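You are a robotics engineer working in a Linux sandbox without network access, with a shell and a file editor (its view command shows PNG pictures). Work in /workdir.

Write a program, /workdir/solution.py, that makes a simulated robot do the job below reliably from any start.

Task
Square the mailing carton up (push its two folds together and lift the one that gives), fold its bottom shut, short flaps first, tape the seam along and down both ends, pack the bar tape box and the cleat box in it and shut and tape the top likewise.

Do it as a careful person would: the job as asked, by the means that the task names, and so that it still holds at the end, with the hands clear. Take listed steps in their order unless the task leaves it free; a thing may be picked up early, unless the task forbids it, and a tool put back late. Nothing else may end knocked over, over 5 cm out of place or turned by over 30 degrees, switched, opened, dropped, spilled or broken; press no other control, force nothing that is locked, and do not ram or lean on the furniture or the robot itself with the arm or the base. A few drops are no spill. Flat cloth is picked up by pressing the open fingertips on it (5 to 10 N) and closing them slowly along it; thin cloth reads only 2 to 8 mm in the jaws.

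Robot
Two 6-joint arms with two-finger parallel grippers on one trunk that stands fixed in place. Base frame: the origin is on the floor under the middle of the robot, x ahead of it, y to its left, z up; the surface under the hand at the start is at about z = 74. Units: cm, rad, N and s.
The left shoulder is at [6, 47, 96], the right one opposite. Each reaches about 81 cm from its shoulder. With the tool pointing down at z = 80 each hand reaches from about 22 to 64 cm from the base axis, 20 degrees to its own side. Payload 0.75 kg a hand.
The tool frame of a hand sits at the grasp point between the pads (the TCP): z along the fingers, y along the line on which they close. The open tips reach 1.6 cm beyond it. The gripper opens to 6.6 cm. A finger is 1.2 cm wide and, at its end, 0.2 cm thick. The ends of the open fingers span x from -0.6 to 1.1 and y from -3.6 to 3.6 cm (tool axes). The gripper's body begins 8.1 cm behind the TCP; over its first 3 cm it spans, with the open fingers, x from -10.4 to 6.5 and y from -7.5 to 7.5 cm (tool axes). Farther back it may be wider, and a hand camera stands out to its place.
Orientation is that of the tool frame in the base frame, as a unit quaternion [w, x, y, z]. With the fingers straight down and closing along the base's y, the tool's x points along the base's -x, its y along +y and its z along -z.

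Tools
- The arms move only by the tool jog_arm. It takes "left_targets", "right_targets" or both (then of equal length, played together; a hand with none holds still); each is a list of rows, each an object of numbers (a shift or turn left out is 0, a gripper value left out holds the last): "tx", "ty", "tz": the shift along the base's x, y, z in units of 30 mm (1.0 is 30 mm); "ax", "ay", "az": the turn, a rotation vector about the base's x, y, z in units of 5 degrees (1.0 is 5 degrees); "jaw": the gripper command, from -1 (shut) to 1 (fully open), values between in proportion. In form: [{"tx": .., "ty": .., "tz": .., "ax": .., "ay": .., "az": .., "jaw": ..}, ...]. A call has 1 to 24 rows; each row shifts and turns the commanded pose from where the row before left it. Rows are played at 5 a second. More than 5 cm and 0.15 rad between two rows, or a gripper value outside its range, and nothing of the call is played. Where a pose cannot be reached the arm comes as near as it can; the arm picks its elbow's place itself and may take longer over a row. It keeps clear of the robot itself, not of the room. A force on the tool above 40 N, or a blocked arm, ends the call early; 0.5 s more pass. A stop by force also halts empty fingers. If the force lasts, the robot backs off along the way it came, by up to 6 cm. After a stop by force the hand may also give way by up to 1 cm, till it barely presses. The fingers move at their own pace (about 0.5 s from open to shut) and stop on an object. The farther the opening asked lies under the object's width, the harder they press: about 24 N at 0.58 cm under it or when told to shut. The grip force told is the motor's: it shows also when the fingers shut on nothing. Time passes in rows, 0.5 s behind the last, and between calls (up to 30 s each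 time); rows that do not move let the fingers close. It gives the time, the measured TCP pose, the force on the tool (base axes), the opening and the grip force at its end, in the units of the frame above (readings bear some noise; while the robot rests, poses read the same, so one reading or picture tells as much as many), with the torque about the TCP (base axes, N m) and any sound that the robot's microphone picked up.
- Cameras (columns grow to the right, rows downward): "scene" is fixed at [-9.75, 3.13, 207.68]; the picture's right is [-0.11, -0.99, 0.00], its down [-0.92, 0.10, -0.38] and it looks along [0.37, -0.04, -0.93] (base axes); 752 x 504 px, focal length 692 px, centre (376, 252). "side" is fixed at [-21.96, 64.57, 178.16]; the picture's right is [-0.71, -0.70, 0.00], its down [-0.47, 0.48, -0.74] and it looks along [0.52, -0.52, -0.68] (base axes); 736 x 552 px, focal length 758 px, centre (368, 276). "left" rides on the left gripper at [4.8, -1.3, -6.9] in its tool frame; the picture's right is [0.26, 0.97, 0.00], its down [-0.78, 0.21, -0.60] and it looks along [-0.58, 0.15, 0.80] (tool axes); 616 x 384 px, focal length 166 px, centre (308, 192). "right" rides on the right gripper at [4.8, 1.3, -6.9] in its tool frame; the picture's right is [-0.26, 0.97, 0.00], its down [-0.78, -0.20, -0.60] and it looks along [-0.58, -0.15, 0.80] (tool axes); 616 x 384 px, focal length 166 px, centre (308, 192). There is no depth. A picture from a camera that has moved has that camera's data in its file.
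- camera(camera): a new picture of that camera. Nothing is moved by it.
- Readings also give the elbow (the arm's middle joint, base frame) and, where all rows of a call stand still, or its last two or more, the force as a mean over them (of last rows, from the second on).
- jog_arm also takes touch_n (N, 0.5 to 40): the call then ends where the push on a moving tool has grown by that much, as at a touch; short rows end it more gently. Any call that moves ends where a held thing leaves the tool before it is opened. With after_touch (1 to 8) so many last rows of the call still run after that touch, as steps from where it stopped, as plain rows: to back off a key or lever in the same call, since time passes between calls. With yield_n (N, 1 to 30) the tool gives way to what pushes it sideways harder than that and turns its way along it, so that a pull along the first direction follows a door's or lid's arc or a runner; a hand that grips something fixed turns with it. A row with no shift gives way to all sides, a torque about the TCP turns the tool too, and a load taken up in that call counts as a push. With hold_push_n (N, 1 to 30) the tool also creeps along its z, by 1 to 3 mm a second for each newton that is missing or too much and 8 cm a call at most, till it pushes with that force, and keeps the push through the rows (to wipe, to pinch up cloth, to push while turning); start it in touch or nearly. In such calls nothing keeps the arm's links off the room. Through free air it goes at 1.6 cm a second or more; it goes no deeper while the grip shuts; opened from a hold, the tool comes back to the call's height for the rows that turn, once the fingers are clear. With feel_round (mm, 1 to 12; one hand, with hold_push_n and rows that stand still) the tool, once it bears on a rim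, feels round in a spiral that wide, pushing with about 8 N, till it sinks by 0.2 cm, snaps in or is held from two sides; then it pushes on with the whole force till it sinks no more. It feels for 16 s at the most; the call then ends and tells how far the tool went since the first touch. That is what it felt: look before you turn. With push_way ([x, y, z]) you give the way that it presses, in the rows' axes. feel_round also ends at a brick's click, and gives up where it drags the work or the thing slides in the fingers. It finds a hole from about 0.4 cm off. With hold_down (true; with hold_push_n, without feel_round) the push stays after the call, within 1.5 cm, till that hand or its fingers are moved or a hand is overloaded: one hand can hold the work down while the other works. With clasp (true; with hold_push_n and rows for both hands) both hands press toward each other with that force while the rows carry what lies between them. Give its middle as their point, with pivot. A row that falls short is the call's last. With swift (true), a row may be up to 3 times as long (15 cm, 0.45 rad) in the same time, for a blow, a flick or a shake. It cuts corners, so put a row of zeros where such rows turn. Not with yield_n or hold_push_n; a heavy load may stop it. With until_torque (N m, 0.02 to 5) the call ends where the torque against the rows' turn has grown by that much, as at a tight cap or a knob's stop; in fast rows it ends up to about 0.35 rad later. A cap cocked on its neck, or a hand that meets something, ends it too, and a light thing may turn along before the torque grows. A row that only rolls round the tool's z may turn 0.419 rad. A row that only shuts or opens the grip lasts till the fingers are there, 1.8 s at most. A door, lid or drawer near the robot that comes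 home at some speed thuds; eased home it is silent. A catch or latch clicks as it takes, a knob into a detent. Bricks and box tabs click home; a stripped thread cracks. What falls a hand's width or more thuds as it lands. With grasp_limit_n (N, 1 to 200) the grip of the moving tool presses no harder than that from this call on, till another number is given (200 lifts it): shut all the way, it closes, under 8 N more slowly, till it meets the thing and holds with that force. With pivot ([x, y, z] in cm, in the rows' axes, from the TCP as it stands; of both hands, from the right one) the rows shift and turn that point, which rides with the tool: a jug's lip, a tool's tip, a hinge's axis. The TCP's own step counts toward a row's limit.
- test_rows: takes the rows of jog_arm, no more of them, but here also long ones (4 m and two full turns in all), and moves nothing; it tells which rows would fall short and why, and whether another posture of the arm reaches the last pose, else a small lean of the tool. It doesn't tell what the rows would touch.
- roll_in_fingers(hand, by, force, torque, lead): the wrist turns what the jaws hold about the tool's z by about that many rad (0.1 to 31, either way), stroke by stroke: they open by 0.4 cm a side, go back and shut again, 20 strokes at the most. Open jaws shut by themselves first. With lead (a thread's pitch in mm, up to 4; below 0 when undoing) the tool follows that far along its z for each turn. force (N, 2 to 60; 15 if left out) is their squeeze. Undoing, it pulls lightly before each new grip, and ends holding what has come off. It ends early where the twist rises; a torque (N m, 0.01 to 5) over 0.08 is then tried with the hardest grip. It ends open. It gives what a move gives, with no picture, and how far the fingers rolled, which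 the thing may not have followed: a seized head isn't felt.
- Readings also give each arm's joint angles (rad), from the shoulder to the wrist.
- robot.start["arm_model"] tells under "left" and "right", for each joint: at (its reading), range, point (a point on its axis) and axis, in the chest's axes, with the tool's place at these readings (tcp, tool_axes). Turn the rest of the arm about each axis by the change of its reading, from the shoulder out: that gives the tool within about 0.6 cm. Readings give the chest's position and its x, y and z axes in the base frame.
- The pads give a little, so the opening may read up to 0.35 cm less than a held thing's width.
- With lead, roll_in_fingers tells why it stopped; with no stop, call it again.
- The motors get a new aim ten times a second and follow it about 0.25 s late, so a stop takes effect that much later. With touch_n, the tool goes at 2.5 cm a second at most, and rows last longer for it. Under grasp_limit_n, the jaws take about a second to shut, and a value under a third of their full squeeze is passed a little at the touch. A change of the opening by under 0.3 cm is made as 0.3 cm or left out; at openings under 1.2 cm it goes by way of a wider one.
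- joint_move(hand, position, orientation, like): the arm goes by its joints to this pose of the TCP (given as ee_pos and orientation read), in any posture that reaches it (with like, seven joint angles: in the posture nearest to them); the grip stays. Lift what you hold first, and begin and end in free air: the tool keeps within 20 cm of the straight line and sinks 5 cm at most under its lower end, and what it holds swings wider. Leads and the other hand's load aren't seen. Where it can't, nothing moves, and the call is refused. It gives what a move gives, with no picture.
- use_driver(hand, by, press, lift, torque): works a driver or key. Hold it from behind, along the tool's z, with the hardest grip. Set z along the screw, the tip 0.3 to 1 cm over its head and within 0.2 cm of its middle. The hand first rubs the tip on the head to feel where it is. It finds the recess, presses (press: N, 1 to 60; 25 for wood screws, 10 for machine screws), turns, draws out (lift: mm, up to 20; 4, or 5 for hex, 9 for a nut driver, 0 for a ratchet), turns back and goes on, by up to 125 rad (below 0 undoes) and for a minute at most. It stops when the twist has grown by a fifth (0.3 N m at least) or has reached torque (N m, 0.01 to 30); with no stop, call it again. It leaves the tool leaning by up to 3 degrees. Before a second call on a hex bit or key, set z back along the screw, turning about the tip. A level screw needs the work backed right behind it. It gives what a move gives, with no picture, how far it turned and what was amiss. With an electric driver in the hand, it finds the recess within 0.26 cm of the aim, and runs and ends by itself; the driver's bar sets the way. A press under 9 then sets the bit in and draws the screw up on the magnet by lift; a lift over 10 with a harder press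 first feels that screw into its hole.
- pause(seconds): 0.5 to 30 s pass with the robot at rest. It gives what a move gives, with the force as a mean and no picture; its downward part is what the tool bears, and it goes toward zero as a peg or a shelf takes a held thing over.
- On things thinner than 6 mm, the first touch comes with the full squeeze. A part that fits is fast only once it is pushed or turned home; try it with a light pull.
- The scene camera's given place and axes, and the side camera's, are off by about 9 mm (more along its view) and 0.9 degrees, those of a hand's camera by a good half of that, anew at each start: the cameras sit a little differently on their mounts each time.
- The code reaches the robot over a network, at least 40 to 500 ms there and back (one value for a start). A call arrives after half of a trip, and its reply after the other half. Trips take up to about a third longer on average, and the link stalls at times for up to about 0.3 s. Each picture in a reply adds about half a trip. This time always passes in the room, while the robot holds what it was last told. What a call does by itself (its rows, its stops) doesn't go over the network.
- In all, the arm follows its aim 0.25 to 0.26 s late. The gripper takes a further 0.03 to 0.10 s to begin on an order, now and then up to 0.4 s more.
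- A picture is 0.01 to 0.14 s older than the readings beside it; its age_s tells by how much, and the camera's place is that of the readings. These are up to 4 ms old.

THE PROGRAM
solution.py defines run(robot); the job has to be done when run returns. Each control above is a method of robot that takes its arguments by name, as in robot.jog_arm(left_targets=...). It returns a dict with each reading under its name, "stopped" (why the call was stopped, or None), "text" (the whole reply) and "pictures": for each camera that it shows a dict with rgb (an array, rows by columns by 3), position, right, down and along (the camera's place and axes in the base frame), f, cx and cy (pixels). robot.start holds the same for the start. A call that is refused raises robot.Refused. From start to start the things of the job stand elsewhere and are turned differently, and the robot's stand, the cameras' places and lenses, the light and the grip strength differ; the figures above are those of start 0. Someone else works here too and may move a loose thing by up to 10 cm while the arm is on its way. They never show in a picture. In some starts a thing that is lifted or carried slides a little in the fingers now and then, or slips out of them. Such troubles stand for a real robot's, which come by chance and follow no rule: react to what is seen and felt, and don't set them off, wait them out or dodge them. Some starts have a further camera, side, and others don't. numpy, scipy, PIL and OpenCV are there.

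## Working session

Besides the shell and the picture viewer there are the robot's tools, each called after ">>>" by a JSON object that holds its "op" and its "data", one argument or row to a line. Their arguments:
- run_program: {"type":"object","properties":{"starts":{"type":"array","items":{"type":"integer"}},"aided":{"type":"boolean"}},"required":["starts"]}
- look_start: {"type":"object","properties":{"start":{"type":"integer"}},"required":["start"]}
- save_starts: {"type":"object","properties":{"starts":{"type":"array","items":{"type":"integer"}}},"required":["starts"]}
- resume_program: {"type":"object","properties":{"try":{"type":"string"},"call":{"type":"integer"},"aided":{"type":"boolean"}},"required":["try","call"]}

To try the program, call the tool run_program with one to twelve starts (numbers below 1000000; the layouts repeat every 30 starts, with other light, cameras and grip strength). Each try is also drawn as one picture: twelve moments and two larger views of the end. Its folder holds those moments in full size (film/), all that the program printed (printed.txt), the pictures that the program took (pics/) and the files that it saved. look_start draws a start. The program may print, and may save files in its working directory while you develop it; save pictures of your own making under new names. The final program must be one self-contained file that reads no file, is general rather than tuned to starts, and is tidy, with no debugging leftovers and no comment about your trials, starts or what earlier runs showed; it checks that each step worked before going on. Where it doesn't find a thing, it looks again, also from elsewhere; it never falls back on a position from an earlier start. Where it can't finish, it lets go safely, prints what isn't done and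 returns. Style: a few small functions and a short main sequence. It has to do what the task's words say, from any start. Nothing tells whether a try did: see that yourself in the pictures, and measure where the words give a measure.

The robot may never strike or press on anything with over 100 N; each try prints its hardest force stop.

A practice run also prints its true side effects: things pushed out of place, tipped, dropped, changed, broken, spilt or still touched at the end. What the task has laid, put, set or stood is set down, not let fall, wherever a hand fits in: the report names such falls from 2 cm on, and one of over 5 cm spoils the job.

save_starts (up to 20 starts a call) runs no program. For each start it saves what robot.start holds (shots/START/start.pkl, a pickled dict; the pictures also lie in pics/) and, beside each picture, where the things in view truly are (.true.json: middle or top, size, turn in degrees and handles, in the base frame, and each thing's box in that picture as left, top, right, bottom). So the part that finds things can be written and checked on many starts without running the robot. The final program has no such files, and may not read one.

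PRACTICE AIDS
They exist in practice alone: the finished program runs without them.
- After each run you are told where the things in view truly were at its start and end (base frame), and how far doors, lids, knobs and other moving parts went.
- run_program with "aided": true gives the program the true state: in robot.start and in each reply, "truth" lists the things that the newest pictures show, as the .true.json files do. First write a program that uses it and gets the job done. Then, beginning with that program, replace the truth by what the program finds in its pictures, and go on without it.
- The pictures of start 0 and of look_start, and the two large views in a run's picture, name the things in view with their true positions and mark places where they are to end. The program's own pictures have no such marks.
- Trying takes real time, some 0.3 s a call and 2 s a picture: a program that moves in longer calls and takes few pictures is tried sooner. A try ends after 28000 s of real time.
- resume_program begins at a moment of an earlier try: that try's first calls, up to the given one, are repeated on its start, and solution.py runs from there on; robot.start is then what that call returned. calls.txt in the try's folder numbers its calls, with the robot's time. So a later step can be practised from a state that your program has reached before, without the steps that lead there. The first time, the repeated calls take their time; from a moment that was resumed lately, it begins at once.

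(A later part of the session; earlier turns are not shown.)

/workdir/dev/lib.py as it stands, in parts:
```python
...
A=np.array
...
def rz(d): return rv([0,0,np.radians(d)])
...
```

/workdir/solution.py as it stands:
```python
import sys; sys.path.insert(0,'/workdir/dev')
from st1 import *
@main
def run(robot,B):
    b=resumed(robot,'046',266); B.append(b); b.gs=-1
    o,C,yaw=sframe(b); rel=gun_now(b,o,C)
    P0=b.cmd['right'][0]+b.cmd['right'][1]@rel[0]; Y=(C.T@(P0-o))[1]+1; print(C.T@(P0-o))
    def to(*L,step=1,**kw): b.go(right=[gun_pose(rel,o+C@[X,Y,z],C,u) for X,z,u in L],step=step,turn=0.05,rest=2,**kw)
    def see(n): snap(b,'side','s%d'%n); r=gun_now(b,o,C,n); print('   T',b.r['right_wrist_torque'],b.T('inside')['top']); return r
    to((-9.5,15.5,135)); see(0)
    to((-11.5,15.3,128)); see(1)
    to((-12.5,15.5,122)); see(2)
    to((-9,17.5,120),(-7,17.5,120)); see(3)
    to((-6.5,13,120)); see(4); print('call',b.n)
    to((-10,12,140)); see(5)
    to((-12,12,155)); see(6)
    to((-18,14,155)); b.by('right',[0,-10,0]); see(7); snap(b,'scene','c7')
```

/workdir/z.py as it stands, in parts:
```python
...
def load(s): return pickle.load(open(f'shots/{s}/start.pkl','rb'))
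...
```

```bash
cd /workdir; cat dev/st1.py; cat dev/vis.py; cat dev/dry.py
```

```text
from lib import *
def move_box(b,name,xy,yaw=0):
    t=b.T(name); c=A(t['centre']); a=wrap(t['yaw']+30,180)-30; p=A([c[0],c[1],75.9 if c[2]<76 else 76.8]); up=A([0,0,9])
    b.go(left=(p+up,rz(a)@DOWN,1)); b.go(left=(p,None),step=1.5); b.jaw('left',-1,rest=4,grasp_limit_n=10); b.show('left')
    b.go(left=[(p+up,None),(A([*xy,p[2]])+up,rz(yaw)@DOWN)]); b.go(left=([*xy,p[2]+0.2],None),step=1.5); b.jaw('left',1,rest=2); b.by('left',up); print(b.T(name))
def drag(b,xy,yaw):
    c=b.T('mailing carton'); C=rz(c['yaw']); p=A([*c['centre'][:2],76.0])+C@[6,0,0]; q=A([*xy,76.0])+rz(yaw)@[6,0,0]
    b.go(right=(p+[0,0,8],rz(c['yaw']+90)@DOWN,1)); b.go(right=(p-[0,0,1],None),step=1.5); b.show('right')
    b.go(right=(q-[0,0,1],rz(yaw+90)@DOWN),step=1.2,turn=0.05); b.show('right'); b.by('right',[0,0,8]); carton_show(b)
def cframe(b):
    b.pic('scene'); f=b.T('front top flap'); c=b.T('inside'); C=rz(c['yaw']); o=A(c['top'])+C@[0,4.5,0]; o[2]=74
    return o,C,c['yaw']
def drag2(b,xy,yaw,dz=-0.3):
    o,C,y0=cframe(b); p=o+C@[6,0,2]; q=A([*xy,74.0])+rz(yaw)@[6,0,2]
    a=wrap(y0+90+(yaw-y0)/2,180)-(yaw-y0)/2
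    b.go(right=(p+[0,0,6],rz(a)@DOWN,1)); b.go(right=(p+[0,0,dz],None),step=1.5); b.show('right')
    b.go(right=(q+[0,0,dz],rz(a+yaw-y0)@DOWN),step=1.2,turn=0.08); b.show('right'); b.by('right',[0,0,8]); print(cframe(b)[::2])
def settle_z(b,h,z,tol=0.07):
    for i in range(4):
        e=z-b.pose(h)[0][2]
        if abs(e)<tol: break
        b.by(h,[0,0,e+0.1*np.sign(e)],rest=2); b.show(h,'z')
def sframe(b):
    "standing carton: centre on table, x along seam (away from robot)"
    b.pic('scene'); f=b.T('mailing carton'); k=b.T('back wall'); o=(A(f['centre'])+k['centre'])/2; o[2]=74; yaw=wrap(f['yaw'],180)
    return o,rz(yaw),yaw
def gun_in_tool(b):
    "truth: gun frame (origin roller centre) in the reported tool frame"
    g=b.T('red tape gun'); p,R=b.pose('right'); c=A(g['centre']); h=A(g['handles'][0])
    d=unit(c-h); y=R[:,1]*b.gs; n=unit(np.cross(d,y)); e=np.cross(n,d); a=np.arctan2(1.73,9.37)
    G=np.column_stack([d*np.cos(a)-e*np.sin(a),d*np.sin(a)+e*np.cos(a),n]); r=c+G@[14.15,-5.05,0]
    print('   gun roller',r,'axis',G[:,2],'nose',G[:,0],'in tool',R.T@(r-p),R.T@G[:,0])
    return R.T@(r-p),R.T@G
def gun_pose(rel,P,C,u):
    u=np.radians(u); X,Y,Z=C.T; G=np.column_stack([np.cos(u)*Z+np.sin(u)*X,np.sin(u)*Z-np.cos(u)*X,-Y]); R=G@rel[1].T
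    return P-R@rel[0],R
def gun_now(b,o,C,tag=''):
    "truth: roller in carton frame, u, lean, twist"
    g=b.T('red tape gun'); p,R=b.pose('right'); c=A(g['centre']); h=A(g['handles'][0])
    d=unit(c-h); y=R[:,1]*b.gs; n=unit(np.cross(d,y)); e=np.cross(n,d); a=np.arctan2(1.73,9.37)
    G=np.column_stack([d*np.cos(a)-e*np.sin(a),d*np.sin(a)+e*np.cos(a),n]); r=c+G@[14.15,-5.05,0]; x=C.T@G[:,0]; t=R.T@G[:,0]
    print(tag,'#%d roller'%b.n,C.T@(r-o),'u %.0f lean %.0f beta %.0f play %.0f'%(180-np.degrees(np.arctan2(x[0],-x[2])),np.degrees(np.arcsin(x[1])),np.degrees(np.arctan2(t[0],t[2])),np.degrees(np.arcsin(t[1]))),'d',p-b.cmd['right'][0],'F',A(b.r.get('right_mean force',b.r['right_force'])),'w',b.r['right_grip_width'],b.r.get('sound',''))
    return R.T@(r-p),R.T@G
def lookat(h,eye,target,up=(0,0,1)):
    "tool pose that puts the hand camera at eye, looking at target"
    s=1 if h=='right' else -1; cp=A([4.8,1.3*s,-6.9]); ca=unit([-0.58,-0.15*s,0.8]); a=unit(A(target,float)-eye)
    R=frame(a,np.cross(up,a))@frame(ca,[0,1,0]).T
    return A(eye,float)-R@cp,R
def gun_back(b,c,yaw):
    G=rz(yaw); h=A(c)+G@[-7.3,-1.73,0]; h[2]=76.3; R=G@rz(180)@DOWN
    b.fly(right=(h+G@[7,0,26],R),step=2,turn=0.08)
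    b.go(right=[(h+G@[22*(1-np.cos(a)),0,22*np.sin(a)+0.3],R) for a in np.radians([48,36,24,12,0])],step=1.5,rest=2); b.show('right')
    b.jaw('right',1,rest=2); b.by('right',[0,0,12]); b.pic('scene'); print(b.T('red tape gun'))
import numpy as np, cv2, json
from lib import *
def loadpic(f):
    d=json.load(open(f[:-4]+'.json')); d={k:(A(v,float) if isinstance(v,list) else v) for k,v in d.items()}
    d['rgb']=cv2.imread(f)[...,::-1].copy(); return d
def proj(c,P):
    d=A(P,float)-c['position']; z=d@c['along']
    return np.stack([c['cx']+c['f']*(d@c['right'])/z,c['cy']+c['f']*(d@c['down'])/z],-1)
def ray(c,uv):
    uv=A(uv,float); return c['along']+((uv[...,:1]-c['cx'])*c['right']+(uv[...,1:]-c['cy'])*c['down'])/c['f']
def hit(c,uv,z):
    d=ray(c,uv); return c['position']+d*((z-c['position'][2])/d[...,2:])
def ortho(c,o,R,xr,yr,s,grid=True):
    X,Y=np.meshgrid(np.arange(*xr,1/s),np.arange(yr[1],yr[0],-1/s))
    uv=proj(c,o+X[...,None]*R[:,0]+Y[...,None]*R[:,1]).astype('f4')-0.5
    im=cv2.remap(c['rgb'],uv[...,0],uv[...,1],cv2.INTER_CUBIC)
    if grid:
        for x in range(int(np.ceil(xr[0])),int(xr[1])+1):
            for y in range(int(np.ceil(yr[0])),int(yr[1])+1):
                big=x%5==0 and y%5==0; p=(int((x-xr[0])*s),int((yr[1]-y)*s))
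                cv2.circle(im,p,2 if big else 1,(0,0,255),-1)
                if big: cv2.putText(im,f'{x},{y}',p,0,0.4,(0,0,255),1)
    return im
def out(ims,cols=1,f='/workdir/m.png'):
    H=max(i.shape[0] for i in ims); W=max(i.shape[1] for i in ims)
    ims=[cv2.copyMakeBorder(i,0,H-i.shape[0],0,W-i.shape[1],0) for i in ims]
    while len(ims)%cols: ims.append(np.zeros_like(ims[0]))
    cv2.imwrite(f,np.vstack([np.hstack(ims[i:i+cols]) for i in range(0,len(ims),cols)])[...,::-1])
#!/usr/bin/env python3
"kinematic dry run of solution.py"
import sys,runpy,os; sys.path.insert(0,'/workdir/dev')
import lib; from lib import *
os.makedirs('/tmp/dry',exist_ok=True); os.chdir('/tmp/dry'); lib.quiet=lambda:None; lib.Bot.show=lambda *a,**k:None; lib.carton_show=lambda *a,**k:None; lib.snap=lambda *a:None; lib.gun_show=lambda *a:None
class Fake:
    start=pickle.load(open('/workdir/shots/%s/start.pkl'%(sys.argv[1] if sys.argv[1:] else 0),'rb'))
    def cur(s):
        import gc; b=[o for o in gc.get_objects() if isinstance(o,Bot)][0]; return b
    def jog_arm(s,**kw):
        b=s.cur(); r=dict(b.r); r['stopped']=None; r.pop('truth',None)
        for k in [k for k in r if 'out of' in k]: r.pop(k)
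        for h in KIN:
            if h+'_targets' not in kw: continue
            p,R=b.sent[h]; q=b.q(h)
            for w in kw[h+'_targets']:
                d=A([w.get(k,0) for k in('tx','ty','tz')])*3; a=np.radians(A([w.get(k,0) for k in('ax','ay','az')])*5)
                if np.linalg.norm(d)>5 or np.linalg.norm(a)>0.15: print('ROW TOO LONG',d,a)
                p=p+d; R=rv(a)@R; q,e=KIN[h].ik(p,R,q)
            r[h+'_ee_pos']=p; r[h+'_orientation']=R2quat(R); r[h+'_joint angles']=np.insert(q,2,0)
            if '-v' in sys.argv: print(h[0],p,q)
        return r
    def pause(s,**k): return s.cur().r
    def camera(s,camera): return {'pictures':{camera:None}}
runpy.run_path('/workdir/solution.py')['run'](Fake()); print('dry done')
```

```bash
cd /workdir; ls runs/048_start0; for r in 010 026 028 029 031 032 034; do echo "=== $r"; cat runs/${r}_start0/solution.py; done
```

```text
c0.json
c0.png
c1.json
c1.png
calls.txt
film
film.png
log.pkl
log.txt
pics
printed.txt
r1.json
r1.png
r2.json
r2.png
s0.json
s0.png
s1.json
s1.png
solution.py
=== 010
import sys; sys.path.insert(0,'/workdir/dev')
from st1 import *
@main
def run(robot,B):
    b=Bot(robot); B.append(b)
    move_box(b,'cleat box',(33,36)); move_box(b,'bar tape box',(47,36))
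    drag(b,(42,-3),-90); b.pic('scene')
    c=b.T('mailing carton'); C=rz(c['yaw']); o=A([*c['centre'][:2],74.0]); yaw=c['yaw']
    def tip(P,R): return (o+C@A(P,float)-R[:,2]*1.6,R)
    RL=aim(yaw,48); RR=aim(yaw+180,45)
    b.go(left=(*tip([-12,0,10],RL),1),right=(*tip([26,0,12],RR),1)); 
    b.go(left=tip([-11.5,0,0.5],RL),right=tip([25.5,0,0.4],RR),step=1.5); b.show('left'); b.show('right'); print(b.q('left'),b.q('right'))
    snap(b,'left','a_l');snap(b,'right','a_r');snap(b,'scene','a_c')
    b.go(left=tip([-10.3,0,0.5],RL),right=tip([23.2,0,0.4],RR),step=0.5); b.show('left'); b.show('right'); carton_show(b)
    for a in (5,10,20,35,50,70,90,100):
        t=np.radians(a); r=13.2 if a<15 else 12.7
        b.go(right=tip([10+r*np.cos(t),0,0.4+r*np.sin(t)],RR),step=0.7); b.show('right',a); carton_show(b)
        if a in(20,90): snap(b,'scene',f'b{a}')
    b.go(right=tip([20,0,16],RR),step=1); carton_show(b)
    for i in range(3): b.pause(3); carton_show(b)
    snap(b,'scene','c_c'); snap(b,'side','c_s')
=== 026
import sys; sys.path.insert(0,'/workdir/dev')
from st1 import *
@main
def run(robot,B):
    b=resumed(robot,'024',25); B.append(b)
    o,C,yaw=cframe(b); W=lambda X,Y,z:o+C@[X,Y,z]
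    RL,yl=ramp(yaw+90,48,False); L=lambda X,Y,z: tipat(W(X,Y,z),RL,0,yl*1.06)
    RR,yr=ramp(yaw+180,50,True); Rr=lambda X,Y,z: tipat(W(X,Y,z),RR,0,yr*1.06)
    b.go(left=L(0,-13.6,-1.3),right=Rr(26,-10.8,-0.3),step=0.5,rest=2); b.show('left'); z0=b.pose('left')[0][2]
    b.fly(left=L(0,-13.6,2),step=0.8); b.show('left')
    for Y in(-13.4,-13.2,-13,-12.7,-12.4,-12,-11.6,-11.2):
        p=L(0,Y,0)[0]; p[2]=b.cmd['left'][0][2]+0.7*(z0+0.65-b.pose('left')[0][2])
        b.go(left=(p,None),step=0.4); print(Y,b.pose('left')[0]-L(0,0,0)[0],b.pose('left')[0][2]-z0)
    snap(b,'left','l1'); carton_show(b)
    b.by('left',[0.3,0,-1.3],step=0.4); b.show('left','press'); snap(b,'left','l2'); carton_show(b); print('dz',b.pose('left')[0][2]-z0)
    o,C,yaw=cframe(b)
    b.go(right=Rr(22.6,-10.8,0),step=0.7); b.show('right'); b.pic('scene'); carton_show(b)
    for z in(1.2,2.5,4,5.5):
        b.go(right=Rr(22.4-z*0.25,-10.8,z),step=0.7); b.show('right'); b.pic('scene'); carton_show(b)
    snap(b,'left',f'l3'); snap(b,'side','s'); print('call',b.n)
    b.go(right=Rr(27,-10.8,3)); b.pic('scene'); carton_show(b)
=== 028
import sys; sys.path.insert(0,'/workdir/dev')
from st1 import *
@main
def run(robot,B):
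    b=resumed(robot,'026',54); B.append(b)
    o,C,yaw=cframe(b); W=lambda X,Y,z:o+C@[X,Y,z]
    b.fly(left=[(b.cmd['left'][0]+[-2,0,1],None),([31,3,88],None)],right=(b.cmd['right'][0]+[0,-2,8],None))
    RL=aim(yaw,42); L=lambda X,z: tipat(W(X,0,z),RL,0.6)
    Rr=lambda X,z,t: tipat(W(X,0,z),aim(yaw+180,t),-0.6)
    b.fly(left=L(-11.5,4),right=Rr(25.5,5,0)); b.go(left=L(-11.5,-0.5),right=Rr(25.5,0.6,0),step=1); b.show('left'); b.show('right')
    b.go(right=Rr(21.7,0.6,0),step=0.6); b.show('right'); b.pic('scene'); carton_show(b); print('call',b.n)
    for X,z,t in((21,2.5,0),(20,4.5,0),(18.5,6.5,5),(15,8,20),(11.5,9,35),(9.5,9.5,45)):
        b.go(right=Rr(X,z,t),step=0.8); b.show('right'); b.pic('scene'); carton_show(b)
    snap(b,'side','s0'); print('call',b.n)
    b.go(right=Rr(19,7,45),step=1.5); b.pause(2); snap(b,'side','s1'); carton_show(b,'rel')
    for X in(6,3):
        b.go(right=[Rr(15,8,45),Rr(X,9.5,45)],step=1); b.show('right'); snap(b,'side','s2'); carton_show(b); print('call',b.n)
        b.go(right=Rr(19,7,45),step=1.5); b.pause(2); snap(b,'side','s3'); carton_show(b,'rel')
=== 029
import sys; sys.path.insert(0,'/workdir/dev')
from st1 import *
@main
def run(robot,B):
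    b=resumed(robot,'028',61); B.append(b)
    o,C,yaw=cframe(b); W=lambda X,Y,z:o+C@[X,Y,z]
    b.go(right=(b.cmd['right'][0]+C@[3,0,3],None))
    def fold(th,push):
        t=np.radians(th); z=0.35+14*np.sin(t); s=min(2.5,z-0.7); R=aim(yaw,np.clip((th-20)*0.35,0,20))
        return W(10.35+14*np.cos(t)-push,0,z)-R@[0.7,0,1.6-s],R
    p,R=fold(5,-1.5); b.fly(right=(p+[0,0,4],R)); b.go(right=(p,R),step=1); b.show('right')
    for th,push in((5,2.2),(15,2),(30,1.2),(45,.3),(60,0),(75,0),(88,0)):
        b.go(right=fold(th,push),step=0.8); b.show('right'); b.pic('scene'); carton_show(b,th)
    snap(b,'side','s0'); print('call',b.n)
    b.go(right=fold(70,-3),step=1.5); b.pause(2); snap(b,'side','s1'); carton_show(b,'rel'); print('call',b.n)
=== 031
import sys; sys.path.insert(0,'/workdir/dev')
from st1 import *
@main
def run(robot,B):
    b=resumed(robot,'030',87); B.append(b)
    o,C,yaw=cframe(b); W=lambda X,Y,z:o+C@[X,Y,z]; carton_show(b)
    def fold(th,t,dx=0,dz=0):
        a=np.radians(th); R,y=ramp(yaw+180,t,True)
        return W(10.35+14*np.cos(a)+dx,0,0.35+14*np.sin(a)+dz)-R@[0,y,1.6-6.6*np.tan(np.radians(t))],R
    b.fly(right=[(b.cmd['right'][0]+[0,0,2],None),fold(46,22,2,4)]); b.go(right=fold(46,22,1),step=1); b.show('right')
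    for th,dz in((60,-.3),(75,-.3),(88,-1.2)):
        b.go(right=fold(th,22,0,dz),step=0.8); b.show('right'); b.pic('scene'); carton_show(b,th)
    snap(b,'side','s0'); print('call',b.n)
    b.by('left',C@[-16,0,6]); b.pic('scene'); carton_show(b)
    for th,dz in((100,-1),(115,-.5),(130,0)):
        b.go(right=fold(th,22,0,dz),step=0.8); b.show('right'); b.pic('scene'); carton_show(b,th)
    snap(b,'side','s1'); print('call',b.n)
    b.go(right=[fold(110,22,0,1),fold(90,22,0,2),fold(70,22,2,5)],step=1.2); b.pause(2); snap(b,'side','s2'); carton_show(b,'rel'); print('call',b.n)
=== 032
import sys; sys.path.insert(0,'/workdir/dev')
from st1 import *
@main
def run(robot,B):
    b=resumed(robot,'031',108); B.append(b)
    o,C,yaw=cframe(b); W=lambda X,Y,z:o+C@[X,Y,z]; carton_show(b)
    b.by('right',[0,2,-2],step=0.8); b.pic('scene'); carton_show(b)
    b.go(right=[(b.cmd['right'][0]+d,None) for d in([0,-2,4],[0,-8,8],[0,-16,10])],step=1.2); b.pause(1)
    b.fly(left=([35,28,100],aim(-60,30)))
    o,C,yaw=cframe(b); carton_show(b); print('call',b.n)
    # pinch back bottom flap
    R=aim(yaw+90+20,90,-90); p=W(3,-11.2,14.5)
    b.fly(right=[([28,-20,100],aim(yaw+120,60,-90)),(p-R[:,2]*6,R)]); b.go(right=(p,R),step=1.5); b.show('right'); snap(b,'side','s0')
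    b.jaw('right',-1,rest=3,grasp_limit_n=200); b.show('right'); print('call',b.n)
    E=W(0,12.05,0); path=[]
    for a in range(10,91,10):
        T=rv(-C[:,0]*np.radians(a)); u=max(0,a-40)/50; Z=rz(-90*u-(yaw+90)*u)
        c=E+T@(W(0,0,7.2)-E); c2=c*1; c2[:2]=o[:2]+(A([42,-8])-o[:2])*a/90; c2[2]+=2*u
        path.append((c2+Z@T@(p-W(0,0,7.2)),Z@T@R))
    b.go(right=path[:4],step=2); snap(b,'side','s1'); carton_show(b)
    b.go(right=path[4:],step=2); b.show('right'); snap(b,'side','s2'); carton_show(b)
    b.by('right',[0,0,-2],step=0.7); b.show('right'); b.jaw('right',0,rest=2); b.by('right',-b.cmd['right'][1][:,2]*6); snap(b,'side','s3'); b.pic('scene'); carton_show(b); print('call',b.n)
=== 034
import sys; sys.path.insert(0,'/workdir/dev')
from st1 import *
@main
def run(robot,B):
    b=resumed(robot,'032',115); B.append(b)
    o,C,yaw=cframe(b); W=lambda X,Y,z:o+C@[X,Y,z]
    R=aim(yaw+90+35,90,-90); p=W(3,-10.7,14.5)
    b.fly(right=[([28,-20,100],aim(yaw+125,60,-90)),(p-R[:,2]*6,R)]); b.go(right=(p,R),step=1.5)
    b.jaw('right',-1,rest=3,grasp_limit_n=200); b.show('right')
    E=W(0,12.05,0); path=[]
    for a in range(10,91,10):
        T=rv(-C[:,0]*np.radians(a)); u=max(0,a-40)/50; Z=rz(-(yaw+90)*u)
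        c=E+T@(W(0,0,7.2)-E); c2=c*1; c2[:2]=o[:2]+(A([41,-2])-o[:2])*a/90; c2[2]+=2*u
        path.append((c2+Z@T@(p-W(0,0,7.2)),Z@T@R))
    b.go(right=path,step=2); b.by('right',[0,0,-2],step=0.7); b.show('right'); b.jaw('right',0,rest=2); b.by('right',-b.cmd['right'][1][:,2]*6); b.pic('scene'); carton_show(b); print('call',b.n)
    o,C,yaw=sframe(b); yaw=wrap(yaw-90,180)+90; C=rz(yaw); print(o,yaw)
    if abs(o[2]-74)>1 or b.T('mailing carton')['tilt']<80: o=A([41,-2,74.])
    def P(*L):
        w={}
        for h,s in(('left',1),('right',-1)):
            R=aim(yaw+90+90*s,25,180); w[h]=[(o+C@[s*(10-d),0,17+z]-R[:,2]*1.6,R,-1) for d,z in L]
        return w
    b.fly(**P((-2.5,11))); b.go(**P((-2.5,5.5))); b.show('right'); b.show('left')
    b.go(**P((3,4.5)),step=1); snap(b,'side','s0'); carton_show(b)
    for d,z in((4,0.3),(3.5,-1.5),(3,-2.6)):
        b.go(**P((d,z)),step=1); b.show('right'); b.show('left'); snap(b,'side','s1'); b.pic('scene'); carton_show(b,'in')
        b.go(**P((1,5.5)),step=1.5); b.pic('scene'); carton_show(b,'rel')
    b.go(**P((-2.5,11))); snap(b,'side','s2'); snap(b,'left','s3'); print('call',b.n)
```

View /workdir/start0/pics/000_scene.png

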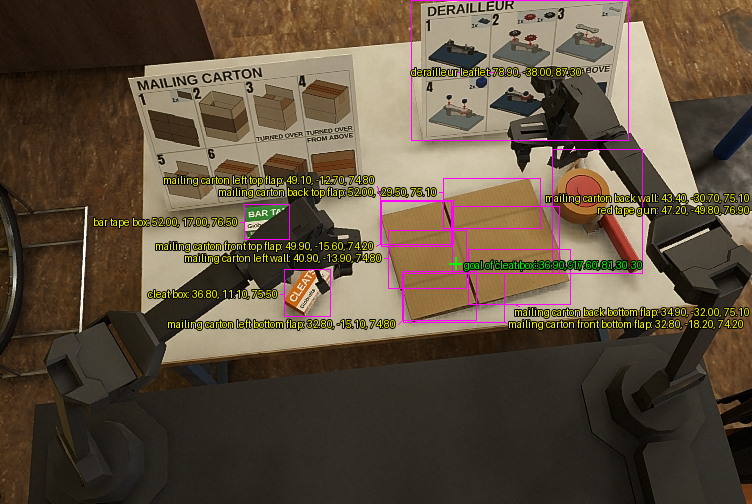

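```bash
cd /workdir; for r in 037 040 041 042 043 046 048 049; do echo "=== $r"; cat runs/${r}_start0/solution.py | tail -n +5; done
```

```text
=== 037
    b=resumed(robot,'034',149); B.append(b)
    o,C,yaw=sframe(b); yaw=wrap(yaw-90,180)+90; C=rz(yaw)
    def P(t,*L):
        w={}
        for h,s in(('left',1),('right',-1)):
            R=aim(yaw+90+90*s,t,180); w[h]=[(o+C@[s*(10-d),0,17+z]-R[:,2]*1.6,R,-1) for d,z in L]
        return w
    b.fly(**P(35,(2,5)))
    for t,d,z,w in((35,2.2,-3.8,0.5),(35,2.2,-3.8,10),(35,2.2,-3.8,30)):
        b.go(**P(t,(2.3,1),(2.3,-1.5),(d,z)),step=1); b.pause(w); b.show('right'); b.show('left'); b.pic('scene'); carton_show(b,'in')
        b.go(**P(t,(2.5,0),(2,4)),step=1.5); b.pic('scene'); carton_show(b,'rel'); b.pause(10); b.pic('scene'); carton_show(b,'rel'); print('call',b.n)
    b.go(**P(25,(-2.5,11))); snap(b,'side','s2'); print('call',b.n)
=== 040
    b=resumed(robot,'037',174); B.append(b)
    o,C,yaw=sframe(b); yaw=wrap(yaw-90,180)+90; C=rz(yaw)
    def P(*L,j=1,t=15,lean=8):
        w={}
        for h,s in(('left',1),('right',-1)):
            R=rv(C[:,1]*np.radians(lean*s))@aim(yaw-90,t,0); w[h]=[(o+C@[s*(10-d),-2.5,17+z]-R[:,2]*1.6,R,j) for d,z in L]
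        return w
    b.fly(**P((0,9))); b.go(**P((1,4),(1,0)),step=1.5); b.show('left'); b.show('right'); b.pic('scene'); carton_show(b)
    b.go(**P((1,-3.2)),step=1); b.show('left'); b.show('right'); snap(b,'side','s0'); b.pic('scene'); carton_show(b); print('call',b.n)
    for w in(4,3,2.2):
        b.go(**P((0.7,-3.2),j=wid(w)),rest=3); b.show('left'); b.show('right'); b.pic('scene'); carton_show(b,w)
    snap(b,'side','s1'); b.pause(3)
    b.go(**P((1,-3.2)),rest=2); b.go(**P((1,3),(0,9))); snap(b,'side','s2'); b.pic('scene'); carton_show(b); print('call',b.n)
=== 041
    b=resumed(robot,'040',193); B.append(b)
    o,C,yaw=sframe(b); yaw=wrap(yaw-90,180)+90; C=rz(yaw)
    b.fly(left=([36,22,104],aim(-55,55,180)))
    p=o+C@[-4,7.1,22.7]; R=aim(yaw,10,180)
    b.fly(right=[(b.cmd['right'][0]+[0,0,2],None,0),(p+[0,0,5],R,0)]); b.go(right=(p,R),step=1.5); b.jaw('right',-1,rest=3)
    o2=A([40,-20,74]); path=[]
    for u in np.linspace(0,1,7):
        Z=rz((180-yaw)*u); path.append((o+(o2-o)*u+Z@(p-o)+[0,0,1.5],Z@R))
    b.go(right=path,step=2); b.by('right',[0,0,-1.5],step=0.7); b.jaw('right',0,rest=2); b.by('right',[0,0,5])
    o,C,yaw=sframe(b); carton_show(b); print(o,yaw,'call',b.n)
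    if abs(yaw)>30: o,C,yaw=o2,rz(0),0
    RL=aim(yaw-58,62,180); RR=aim(yaw+90,50,180); near=-3.3*np.sign(RL[:,1]@C[:,0])
    def L(X,Y,z): return (o+C@[X,Y,17.4+z]-RL@[0,near,1.6],RL,1)
    def Rr(X,Y,z): return (o+C@[X,-Y,17.4+z]-RR@[0,0,1.6],RR,-1)
    arc=[(7-5*np.sin(a)+0.3*np.cos(a),5*np.cos(a)+0.3*np.sin(a)) for a in np.radians([0,20,40,60])]
    b.fly(left=[L(-4,11,12),L(-4,10,5)],right=[Rr(-4,11,12),Rr(-4,10,5)]); b.pic('scene'); carton_show(b)
    for y,z in arc[1:]+[(3,1)]:
        b.go(left=L(-4,y,z),right=Rr(-4,y,z),step=1); b.show('left'); b.show('right'); b.pic('scene'); carton_show(b)
    snap(b,'side','s0'); print('call',b.n)
    b.go(right=Rr(-2,3.5,-0.7),step=1); b.go(left=[L(-5,1,1.2),L(-6.5,-1.7,1.0),L(-6.5,-1.7,-1)],step=1); b.show('left'); b.pic('scene'); carton_show(b)
    b.go(right=[Rr(-2,5,3),Rr(-2,12,12)]); snap(b,'side','s1'); snap(b,'left','s2'); b.pic('scene'); carton_show(b); print('call',b.n)
=== 042
    b=resumed(robot,'041',203); B.append(b)
    o,C,yaw=sframe(b)
    RL=aim(-64,52,0); RR=aim(yaw+80,40,0); near=-3.3*np.sign(RL[:,1]@C[:,0])
    def L(X,Y,z): return (o+C@[X,Y,17.4+z]-RL@[0,near,1.6],RL,1)
    def Rr(X,Y,z): return (o+C@[X,-Y,17.4+z]-RR@[0,0,1.6],RR,-1)
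    arc=[(7-5.3*np.sin(a)-0.3*np.cos(a),5.3*np.cos(a)-0.3*np.sin(a)) for a in np.radians([0,20,40,60])]
    b.fly(left=[L(-4,15,12),L(-4,10,5.3)],right=[Rr(-4,11,12),Rr(-4,10,5.3)]); b.pic('scene'); carton_show(b)
    for y,z in arc[1:]+[(2.5,0.3)]:
        b.go(left=L(-4,y,z),right=Rr(-4,y,z),step=1); b.show('left'); b.show('right'); b.pic('scene'); carton_show(b)
    snap(b,'side','s0'); print('call',b.n)
    b.go(right=Rr(-2,3.5,-1),step=1); b.go(left=[L(-5,1,0.5),L(-6.5,-1.7,0.3),L(-6.5,-1.7,-1.8)],step=1); b.show('left'); b.pic('scene'); carton_show(b)
    b.go(right=[Rr(-2,5,3),Rr(-2,12,12)]); snap(b,'side','s1'); snap(b,'left','s2'); b.pic('scene'); carton_show(b); print('call',b.n)
=== 043
    b=resumed(robot,'042',223); B.append(b)
    g=b.T('red tape gun'); G=rz(g['yaw']); c=A(g['centre']); h=c+G@[-7.3,-1.73,0]; h[2]=76.3; R=G@rz(180)@DOWN; b.gs=-1
    b.fly(right=[([38,-42,104],None),(h+[0,0,12],R,1)]); snap(b,'right','r0'); b.go(right=(h,R),step=1.5); b.jaw('right',-1,rest=4); b.show('right')
    b.go(right=[(h+G@[20*(1-np.cos(a))*0.6,0,22*np.sin(a)],R) for a in np.radians([15,30,45,60,75,90])]+[(h+G@[10,0,28],R)],step=2.5); snap(b,'right','r1'); b.pic('scene'); rel=gun_in_tool(b); print('call',b.n)
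    for i in range(2):
        be=np.arctan2(rel[1][0,0],rel[1][2,0]); print('beta',np.degrees(be))
        if i: t+=be
        else: t=be
        b.go(right=(None,R@rv([0,t,0])),turn=0.06,rest=2); b.go(right=(None,R),turn=0.06,rest=2); snap(b,'side','s1'); rel=gun_in_tool(b)
    snap(b,'right','r2'); print('call',b.n)
    o,C,yaw=sframe(b)
    b.by('right',[-3,4,12]); b.fly(right=gun_pose(rel,o+C@[8,0,22],C,160),step=2,turn=0.08); snap(b,'side','s2'); snap(b,'right','r3'); rel=gun_in_tool(b); b.show('right'); print('call',b.n)
=== 046
    b=resumed(robot,'044',249); B.append(b); b.gs=-1
    o,C,yaw=sframe(b); rel=gun_now(b,o,C)
    def to(*L,step=1,**kw): b.go(right=[gun_pose(rel,o+C@[X,0,z],C,u) for X,z,u in L],step=step,turn=0.05,rest=2,**kw)
    def see(n): snap(b,'side','s%d'%n); r=gun_now(b,o,C,n); carton_show(b); return r
    b.by('left',[0,0,-1.5],step=0.7); b.show('left')
    to((12,12.6,168),(8.5,12.6,168)); see(0)
    to((8.5,16.5,166)); see(1)
    to((8.7,18,165),(7.5,17,163)); see(2)
    to((2,16.8,160)); see(3); print('call',b.n)
    b.by('left',[0,0,6]); see(4); b.by('left',C@[2,6.5,0]); b.by('left',[0,0,-6],step=1); see(5); b.show('left'); print('call',b.n)
    to((-6,16.8,150)); see(6)
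    to((-9.5,17,135)); see(7); print('call',b.n)
=== 048
    b=resumed(robot,'047',285); B.append(b); b.gs=-1
    o,C,yaw=sframe(b)
    b.by('right',[0,-12,6]); snap(b,'side','s0'); snap(b,'scene','c0')
    b.by('left',[0,0,7]); b.fly(left=([36,14,104],aim(-55,40,0)))
    gun_back(b,[47.2,-49.8,76.9],15); print('call',b.n)
    snap(b,'side','s1'); snap(b,'scene','c1')
    b.fly(right=[([38,-45,104],DOWN),([27,-24,97],aim(10,10,0))]); snap(b,'right','r1')
    b.fly(right=[([38,-28,104],aim(40,10,0)),([53,-26,100],aim(40,20,0))]); snap(b,'right','r2')
    b.fly(right=([38,-40,104],DOWN)); print('call',b.n)
=== 049
    b=resumed(robot,'046',266); B.append(b); b.gs=-1
    o,C,yaw=sframe(b); rel=gun_now(b,o,C)
    P0=b.cmd['right'][0]+b.cmd['right'][1]@rel[0]; Y=(C.T@(P0-o))[1]+1; print(C.T@(P0-o))
    def to(*L,step=1,**kw): b.go(right=[gun_pose(rel,o+C@[X,Y,z],C,u) for X,z,u in L],step=step,turn=0.05,rest=2,**kw)
    def see(n): snap(b,'side','s%d'%n); r=gun_now(b,o,C,n); print('   T',b.r['right_wrist_torque'],b.T('inside')['top']); return r
    to((-9.5,15.5,135)); see(0)
    to((-11.5,15.3,128)); see(1)
    to((-12.5,15.5,122)); see(2)
    to((-9,17.5,120),(-7,17.5,120)); see(3)
    to((-6.5,13,120)); see(4); print('call',b.n)
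    to((-10,12,140)); see(5)
    to((-12,12,155)); see(6)
    to((-18,14,155)); b.by('right',[0,-10,0]); see(7); snap(b,'scene','c7')
```

```bash
cd /workdir; cat shots/0/pics/000_scene.true.json 2>/dev/null | python3 -c "
import json,sys
for t in json.load(sys.stdin): print(t)
" ; ls shots/0/pics; tail -30 runs/048_start0/printed.txt
```

```text
time_s
things
000_left.json
000_left.png
000_left.true.json
000_right.json
000_right.png
000_right.true.json
000_scene.json
000_scene.png
000_scene.true.json
000_side.json
000_side.png
000_side.true.json
```

```bash
cd /workdir; python3 -c "
import json
for t in json.load(open('shots/0/pics/000_scene.true.json'))['things']: print(t)
" ; cat > /tmp/lay.py <<'E'
import sys; sys.path.insert(0,'/workdir/dev')
from lib import *
import json,glob
for s in range(30):
    T={}
    for f in glob.glob(f'/workdir/shots/{s}/pics/*.true.json'):
        for t in json.load(open(f))['things']: T[t['name']]=t
    st=pickle.load(open(f'/workdir/shots/{s}/start.pkl','rb'))
    c=T.get('mailing carton inside'); 
    if c: o=A(c['top'])+rz(c['yaw'])@[0,4.5,0]; mid=o+rz(c['yaw'])@[7,0,0]; cs='mid (%.0f,%.0f) yaw %.0f'%(mid[0],mid[1],c['yaw'])
    else: cs='none'
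    f=lambda n:('(%.0f,%.0f,%.0f)/%.0f'%(*T[n]['centre'],T[n]['yaw']) if n in T else '?')
    sc=st['pictures']['scene']
    print(s,cs,'bar',f('bar tape box'),'cleat',f('cleat box'),'gun',f('red tape gun'),'cam',np.round(sc['position']),int(sc['f']),sc['rgb'].shape[:2],'side' in st['pictures'],'z',[round(t['centre'][2],1) for n,t in T.items() if n=='red tape gun'])
E
python3 /tmp/lay.py
```

```text
{'name': 'mailing carton', 'centre': [41.3, -16.9, 74.2], 'size': [20.0, 10.1, 0.4], 'yaw': -82.0, 'tilt': 0, 'foot_top_z': [74.0, 74.3]}
{'name': 'bar tape box', 'centre': [52.0, 17.0, 76.5], 'size': [11.0, 5.2, 5.0], 'yaw': -90.0, 'tilt': 0, 'foot_top_z': [74.0, 79.0], 'box': [244, 204, 289, 239]}
{'name': 'mailing carton inside', 'top': [36.9, -17.6, 81.3], 'size': [18.8, 12.8], 'yaw': -82.0}
{'name': 'cleat box', 'centre': [36.8, 11.1, 75.5], 'size': [9.5, 4.8, 3.0], 'yaw': -38.0, 'tilt': 0, 'foot_top_z': [74.0, 77.0], 'box': [284, 269, 330, 316]}
{'name': 'mailing carton back wall', 'centre': [43.4, -30.7, 75.1], 'moves': 'turns', 'axis': [-0.99, -0.15, 0.0], 'pivot': [44.9, -40.6, 74.9], 'now': 178.0, 'shut_open': [90.0, 0.0], 'box': [452, 206, 559, 273]}
{'name': 'mailing carton back top flap', 'centre': [52.0, -29.5, 75.1], 'handles': [[54.7, -29.1, 75.1]], 'moves': 'turns', 'axis': [-0.15, 0.99, 0.0], 'pivot': [48.4, -30.0, 75.1], 'now': 0.0, 'shut_open': [90.0, 0.0], 'box': [443, 178, 540, 228]}
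{'name': 'mailing carton back bottom flap', 'centre': [34.9, -32.0, 75.1], 'handles': [[32.7, -35.6, 75.1]], 'moves': 'turns', 'axis': [0.15, -0.99, 0.0], 'pivot': [38.4, -31.5, 75.1], 'now': 0.0, 'shut_open': [90.0, 0.0], 'box': [468, 249, 570, 304]}
{'name': 'red tape gun', 'centre': [47.2, -49.8, 76.9], 'size': [30.7, 12.5, 5.8], 'yaw': 15.0, 'tilt': 0, 'foot_top_z': [74.0, 79.8], 'handles': [[38.6, -53.9, 76.9]], 'box': [552, 149, 642, 273]}
{'name': 'mailing carton front top flap', 'centre': [49.9, -15.6, 74.2], 'handles': [[52.6, -15.2, 74.2]], 'moves': 'turns', 'axis': [0.15, -0.99, 0.0], 'pivot': [46.4, -16.2, 74.2], 'now': 0.0, 'shut_open': [90.0, 0.0], 'box': [380, 200, 453, 244]}
{'name': 'mailing carton left wall', 'centre': [40.9, -13.9, 74.8], 'moves': 'turns', 'axis': [-0.99, -0.15, 0.0], 'pivot': [41.9, -20.8, 74.9], 'now': 2.0, 'shut_open': [90.0, 0.0], 'box': [388, 230, 466, 288]}
{'name': 'mailing carton left top flap', 'centre': [49.1, -12.7, 74.8], 'handles': [[51.8, -12.3, 74.8]], 'moves': 'turns', 'axis': [-0.15, 0.99, -0.03], 'pivot': [45.5, -13.2, 74.8], 'now': 0.0, 'shut_open': [90.0, 0.0], 'box': [381, 201, 451, 246]}
{'name': 'mailing carton front bottom flap', 'centre': [32.8, -18.2, 74.2], 'handles': [[29.6, -15.4, 74.2]], 'moves': 'turns', 'axis': [-0.15, 0.99, 0.0], 'pivot': [36.3, -17.6, 74.2], 'now': 0.0, 'shut_open': [90.0, 0.0], 'box': [403, 273, 504, 322]}
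{'name': 'mailing carton left bottom flap', 'centre': [32.8, -15.1, 74.8], 'handles': [[30.4, -17.8, 74.9]], 'moves': 'turns', 'axis': [0.15, -0.99, 0.03], 'pivot': [36.3, -14.6, 74.8], 'now': 0.0, 'shut_open': [90.0, 0.0], 'box': [402, 271, 476, 320]}
{'name': 'derailleur leaflet', 'centre': [78.9, -38.0, 87.3], 'size': [42.0, 19.3, 26.5], 'yaw': -90.0, 'tilt': 0, 'foot_top_z': [74.0, 100.5], 'box': [411, 0, 628, 140]}
0 mid (42,-24) yaw -82 bar (52,17,76)/-90 cleat (37,11,76)/-38 gun (47,-50,77)/15 cam [-10.   3. 208.] 692 (504, 752) True z [76.9]
1 mid (49,-21) yaw -55 bar (57,7,76)/-90 cleat (42,5,76)/-46 gun (54,-53,77)/15 cam [ 49.  -3. 191.] 542 (504, 752) True z [76.9]
2 mid (44,-26) yaw -132 bar (52,12,76)/-90 cleat (43,13,76)/-97 gun (47,-58,77)/26 cam [ 42.  26. 194.] 692 (504, 752) True z [76.9]
3 mid (41,-27) yaw -130 bar (52,12,76)/-90 cleat (41,14,76)/94 gun (48,-50,77)/16 cam [ 23.  13. 175.] 692 (504, 752) True z [76.9]
4 mid (40,-18) yaw -80 bar (52,12,76)/-90 cleat (39,15,76)/95 gun (48,-50,77)/17 cam [ 14.  -7. 175.] 599 (504, 752) True z [76.9]
5 mid (48,-18) yaw -92 bar (52,12,76)/-90 cleat (43,14,76)/-81 gun ? cam [ 43.  -0. 192.] 616 (504, 752) True z []
6 mid (45,-20) yaw -90 bar (52,12,76)/-90 cleat (38,7,76)/5 gun (46,-53,77)/10 cam [ 28. -14. 175.] 541 (504, 752) True z [76.9]
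7 mid (41,-14) yaw -78 bar (52,12,76)/-90 cleat (40,18,76)/3 gun ? cam [  3.  16. 205.] 692 (504, 752) True z []
8 mid (36,-15) yaw -95 bar (47,7,76)/-90 cleat (34,11,76)/91 gun ? cam [ 15.  36. 190.] 597 (504, 752) True z []
9 mid (48,-15) yaw -48 bar (52,12,76)/-90 cleat (42,11,76)/-82 gun (46,-50,77)/11 cam [ 33.  19. 172.] 692 (504, 752) True z [76.9]
10 mid (51,-25) yaw -118 bar (57,7,76)/-90 cleat (47,4,76)/27 gun (50,-54,77)/12 cam [ 20.   7. 189.] 692 (504, 752) True z [76.9]
11 mid (53,-27) yaw -108 bar (57,7,76)/-90 cleat (45,5,76)/-107 gun (49,-58,77)/10 cam [ 28. -11. 175.] 673 (504, 752) True z [76.9]
12 mid (41,-19) yaw -119 bar (52,12,76)/-90 cleat (36,13,76)/-4 gun ? cam [ 20.  16. 172.] 692 (504, 752) True z []
13 mid (49,-25) yaw -109 bar (57,7,76)/-90 cleat (43,6,76)/169 gun (52,-57,77)/11 cam [ 17.  25. 186.] 692 (504, 752) True z [76.9]
14 mid (49,-22) yaw -69 bar (57,7,76)/-90 cleat (46,3,76)/75 gun ? cam [ 31.  -9. 176.] 479 (504, 752) True z []
15 mid (45,-11) yaw -102 bar (57,17,76)/-90 cleat (43,14,76)/-179 gun ? cam [ 26.   5. 179.] 562 (504, 752) True z []
16 mid (47,-32) yaw -95 bar (57,2,76)/-90 cleat (47,8,76)/110 gun (50,-60,77)/10 cam [ 40.  -5. 180.] 692 (504, 752) True z [76.9]
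17 mid (50,-18) yaw -100 bar (52,12,76)/-90 cleat (42,9,76)/-103 gun ? cam [ 60.  -4. 173.] 603 (504, 752) True z []
18 mid (51,-24) yaw -89 bar (57,7,76)/-90 cleat (42,11,76)/23 gun (51,-52,77)/7 cam [ 14.  25. 187.] 569 (504, 752) True z [76.9]
19 mid (44,-19) yaw -91 bar (57,7,76)/-90 cleat (45,8,76)/-93 gun ? cam [ 20.  34. 187.] 692 (504, 752) True z []
20 mid (47,-25) yaw -74 bar (57,7,76)/-90 cleat (45,10,76)/6 gun (51,-52,77)/14 cam [ 27.   9. 174.] 692 (504, 752) True z [76.9]
21 mid (36,-23) yaw -84 bar (42,12,76)/-90 cleat (31,18,76)/-67 gun (33,-49,77)/8 cam [ 19. -36. 171.] 511 (504, 752) True z [76.9]
22 mid (44,-32) yaw -116 bar (52,2,76)/-90 cleat (41,6,76)/-105 gun (45,-61,77)/14 cam [ 12.  -7. 175.] 692 (504, 752) True z [76.9]
23 mid (47,-19) yaw -15 bar (52,12,76)/-90 cleat (38,9,76)/-41 gun ? cam [ 10.  27. 182.] 553 (504, 752) True z []
24 mid (47,-16) yaw -71 bar (52,17,76)/-90 cleat (42,23,76)/11 gun ? cam [  7.  18. 199.] 692 (504, 752) True z []
25 mid (53,-23) yaw -57 bar (57,17,76)/-90 cleat (46,15,76)/-66 gun ? cam [ 58.  19. 193.] 642 (504, 752) True z []
26 mid (41,-26) yaw -84 bar (52,12,76)/-90 cleat (37,12,76)/-111 gun (46,-53,77)/10 cam [ 28.  -7. 179.] 513 (504, 752) True z [76.9]
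27 mid (46,-19) yaw -71 bar (52,7,76)/-90 cleat (39,6,76)/109 gun (48,-57,77)/19 cam [ 21.  -8. 168.] 612 (504, 752) True z [76.9]
28 mid (47,-28) yaw -82 bar (52,12,76)/-90 cleat (39,17,76)/-127 gun (49,-53,77)/13 cam [ 23.  21. 175.] 692 (504, 752) True z [76.9]
29 mid (45,-23) yaw -119 bar (57,7,76)/-90 cleat (44,7,76)/33 gun (54,-52,77)/1 cam [ 11.  14. 188.] 573 (504, 752) True z [76.9]
```

```bash
cd /workdir; cat dev/mm.py; ls runs/043_start0/pics | tail -20; ls runs/049_start0; python3 dev/mm.py m.png 2 2 runs/049_start0/c7.png:330,100,700,420 runs/048_start0/c1.png:330,100,700,420 runs/049_start0/s0.png:200,50,570,370 runs/049_start0/s4.png:200,50,570,370
```

```text
#!/usr/bin/env python3
"mm.py out scale cols files... (file may be name:x0,y0,x1,y1)"
import sys,cv2,numpy as np
out,sc,cols=sys.argv[1],float(sys.argv[2]),int(sys.argv[3]); ims=[]
for f in sys.argv[4:]:
    n,*c=f.split(':'); im=cv2.imread(n)
    if im is None: continue
    if c: x0,y0,x1,y1=map(int,c[0].split(',')); im=im[y0:y1,x0:x1]
    im=cv2.resize(im,None,fx=sc,fy=sc,interpolation=cv2.INTER_CUBIC if sc>1 else cv2.INTER_AREA)
    cv2.putText(im,n.split('/')[-1][:-4],(3,14),0,0.5,(0,255,255),1); ims.append(im)
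ims=ims or [np.zeros((8,8,3),'u1')]; cols=min(cols,len(ims))
H=max(i.shape[0] for i in ims); W=max(i.shape[1] for i in ims)
ims=[cv2.copyMakeBorder(i,0,H-i.shape[0],0,W-i.shape[1],0) for i in ims]
while len(ims)%cols: ims.append(np.zeros_like(ims[0]))
cv2.imwrite(out,np.vstack([np.hstack(ims[i:i+cols]) for i in range(0,len(ims),cols)]))
277_scene.json
277_scene.png
280_right.json
280_right.png
284_right.json
284_right.png
285_scene.json
285_scene.png
288_side.json
288_side.png
291_side.json
291_side.png
292_right.json
292_right.png
293_scene.json
293_scene.png
298_side.json
298_side.png
299_right.json
299_right.png
c7.json
c7.png
calls.txt
film
film.png
log.pkl
log.txt
pics
printed.txt
s0.json
s0.png
s1.json
s1.png
s2.json
s2.png
s3.json
s3.png
s4.json
s4.png
s5.json
s5.png
s6.json
s6.png
s7.json
s7.png
solution.py
```

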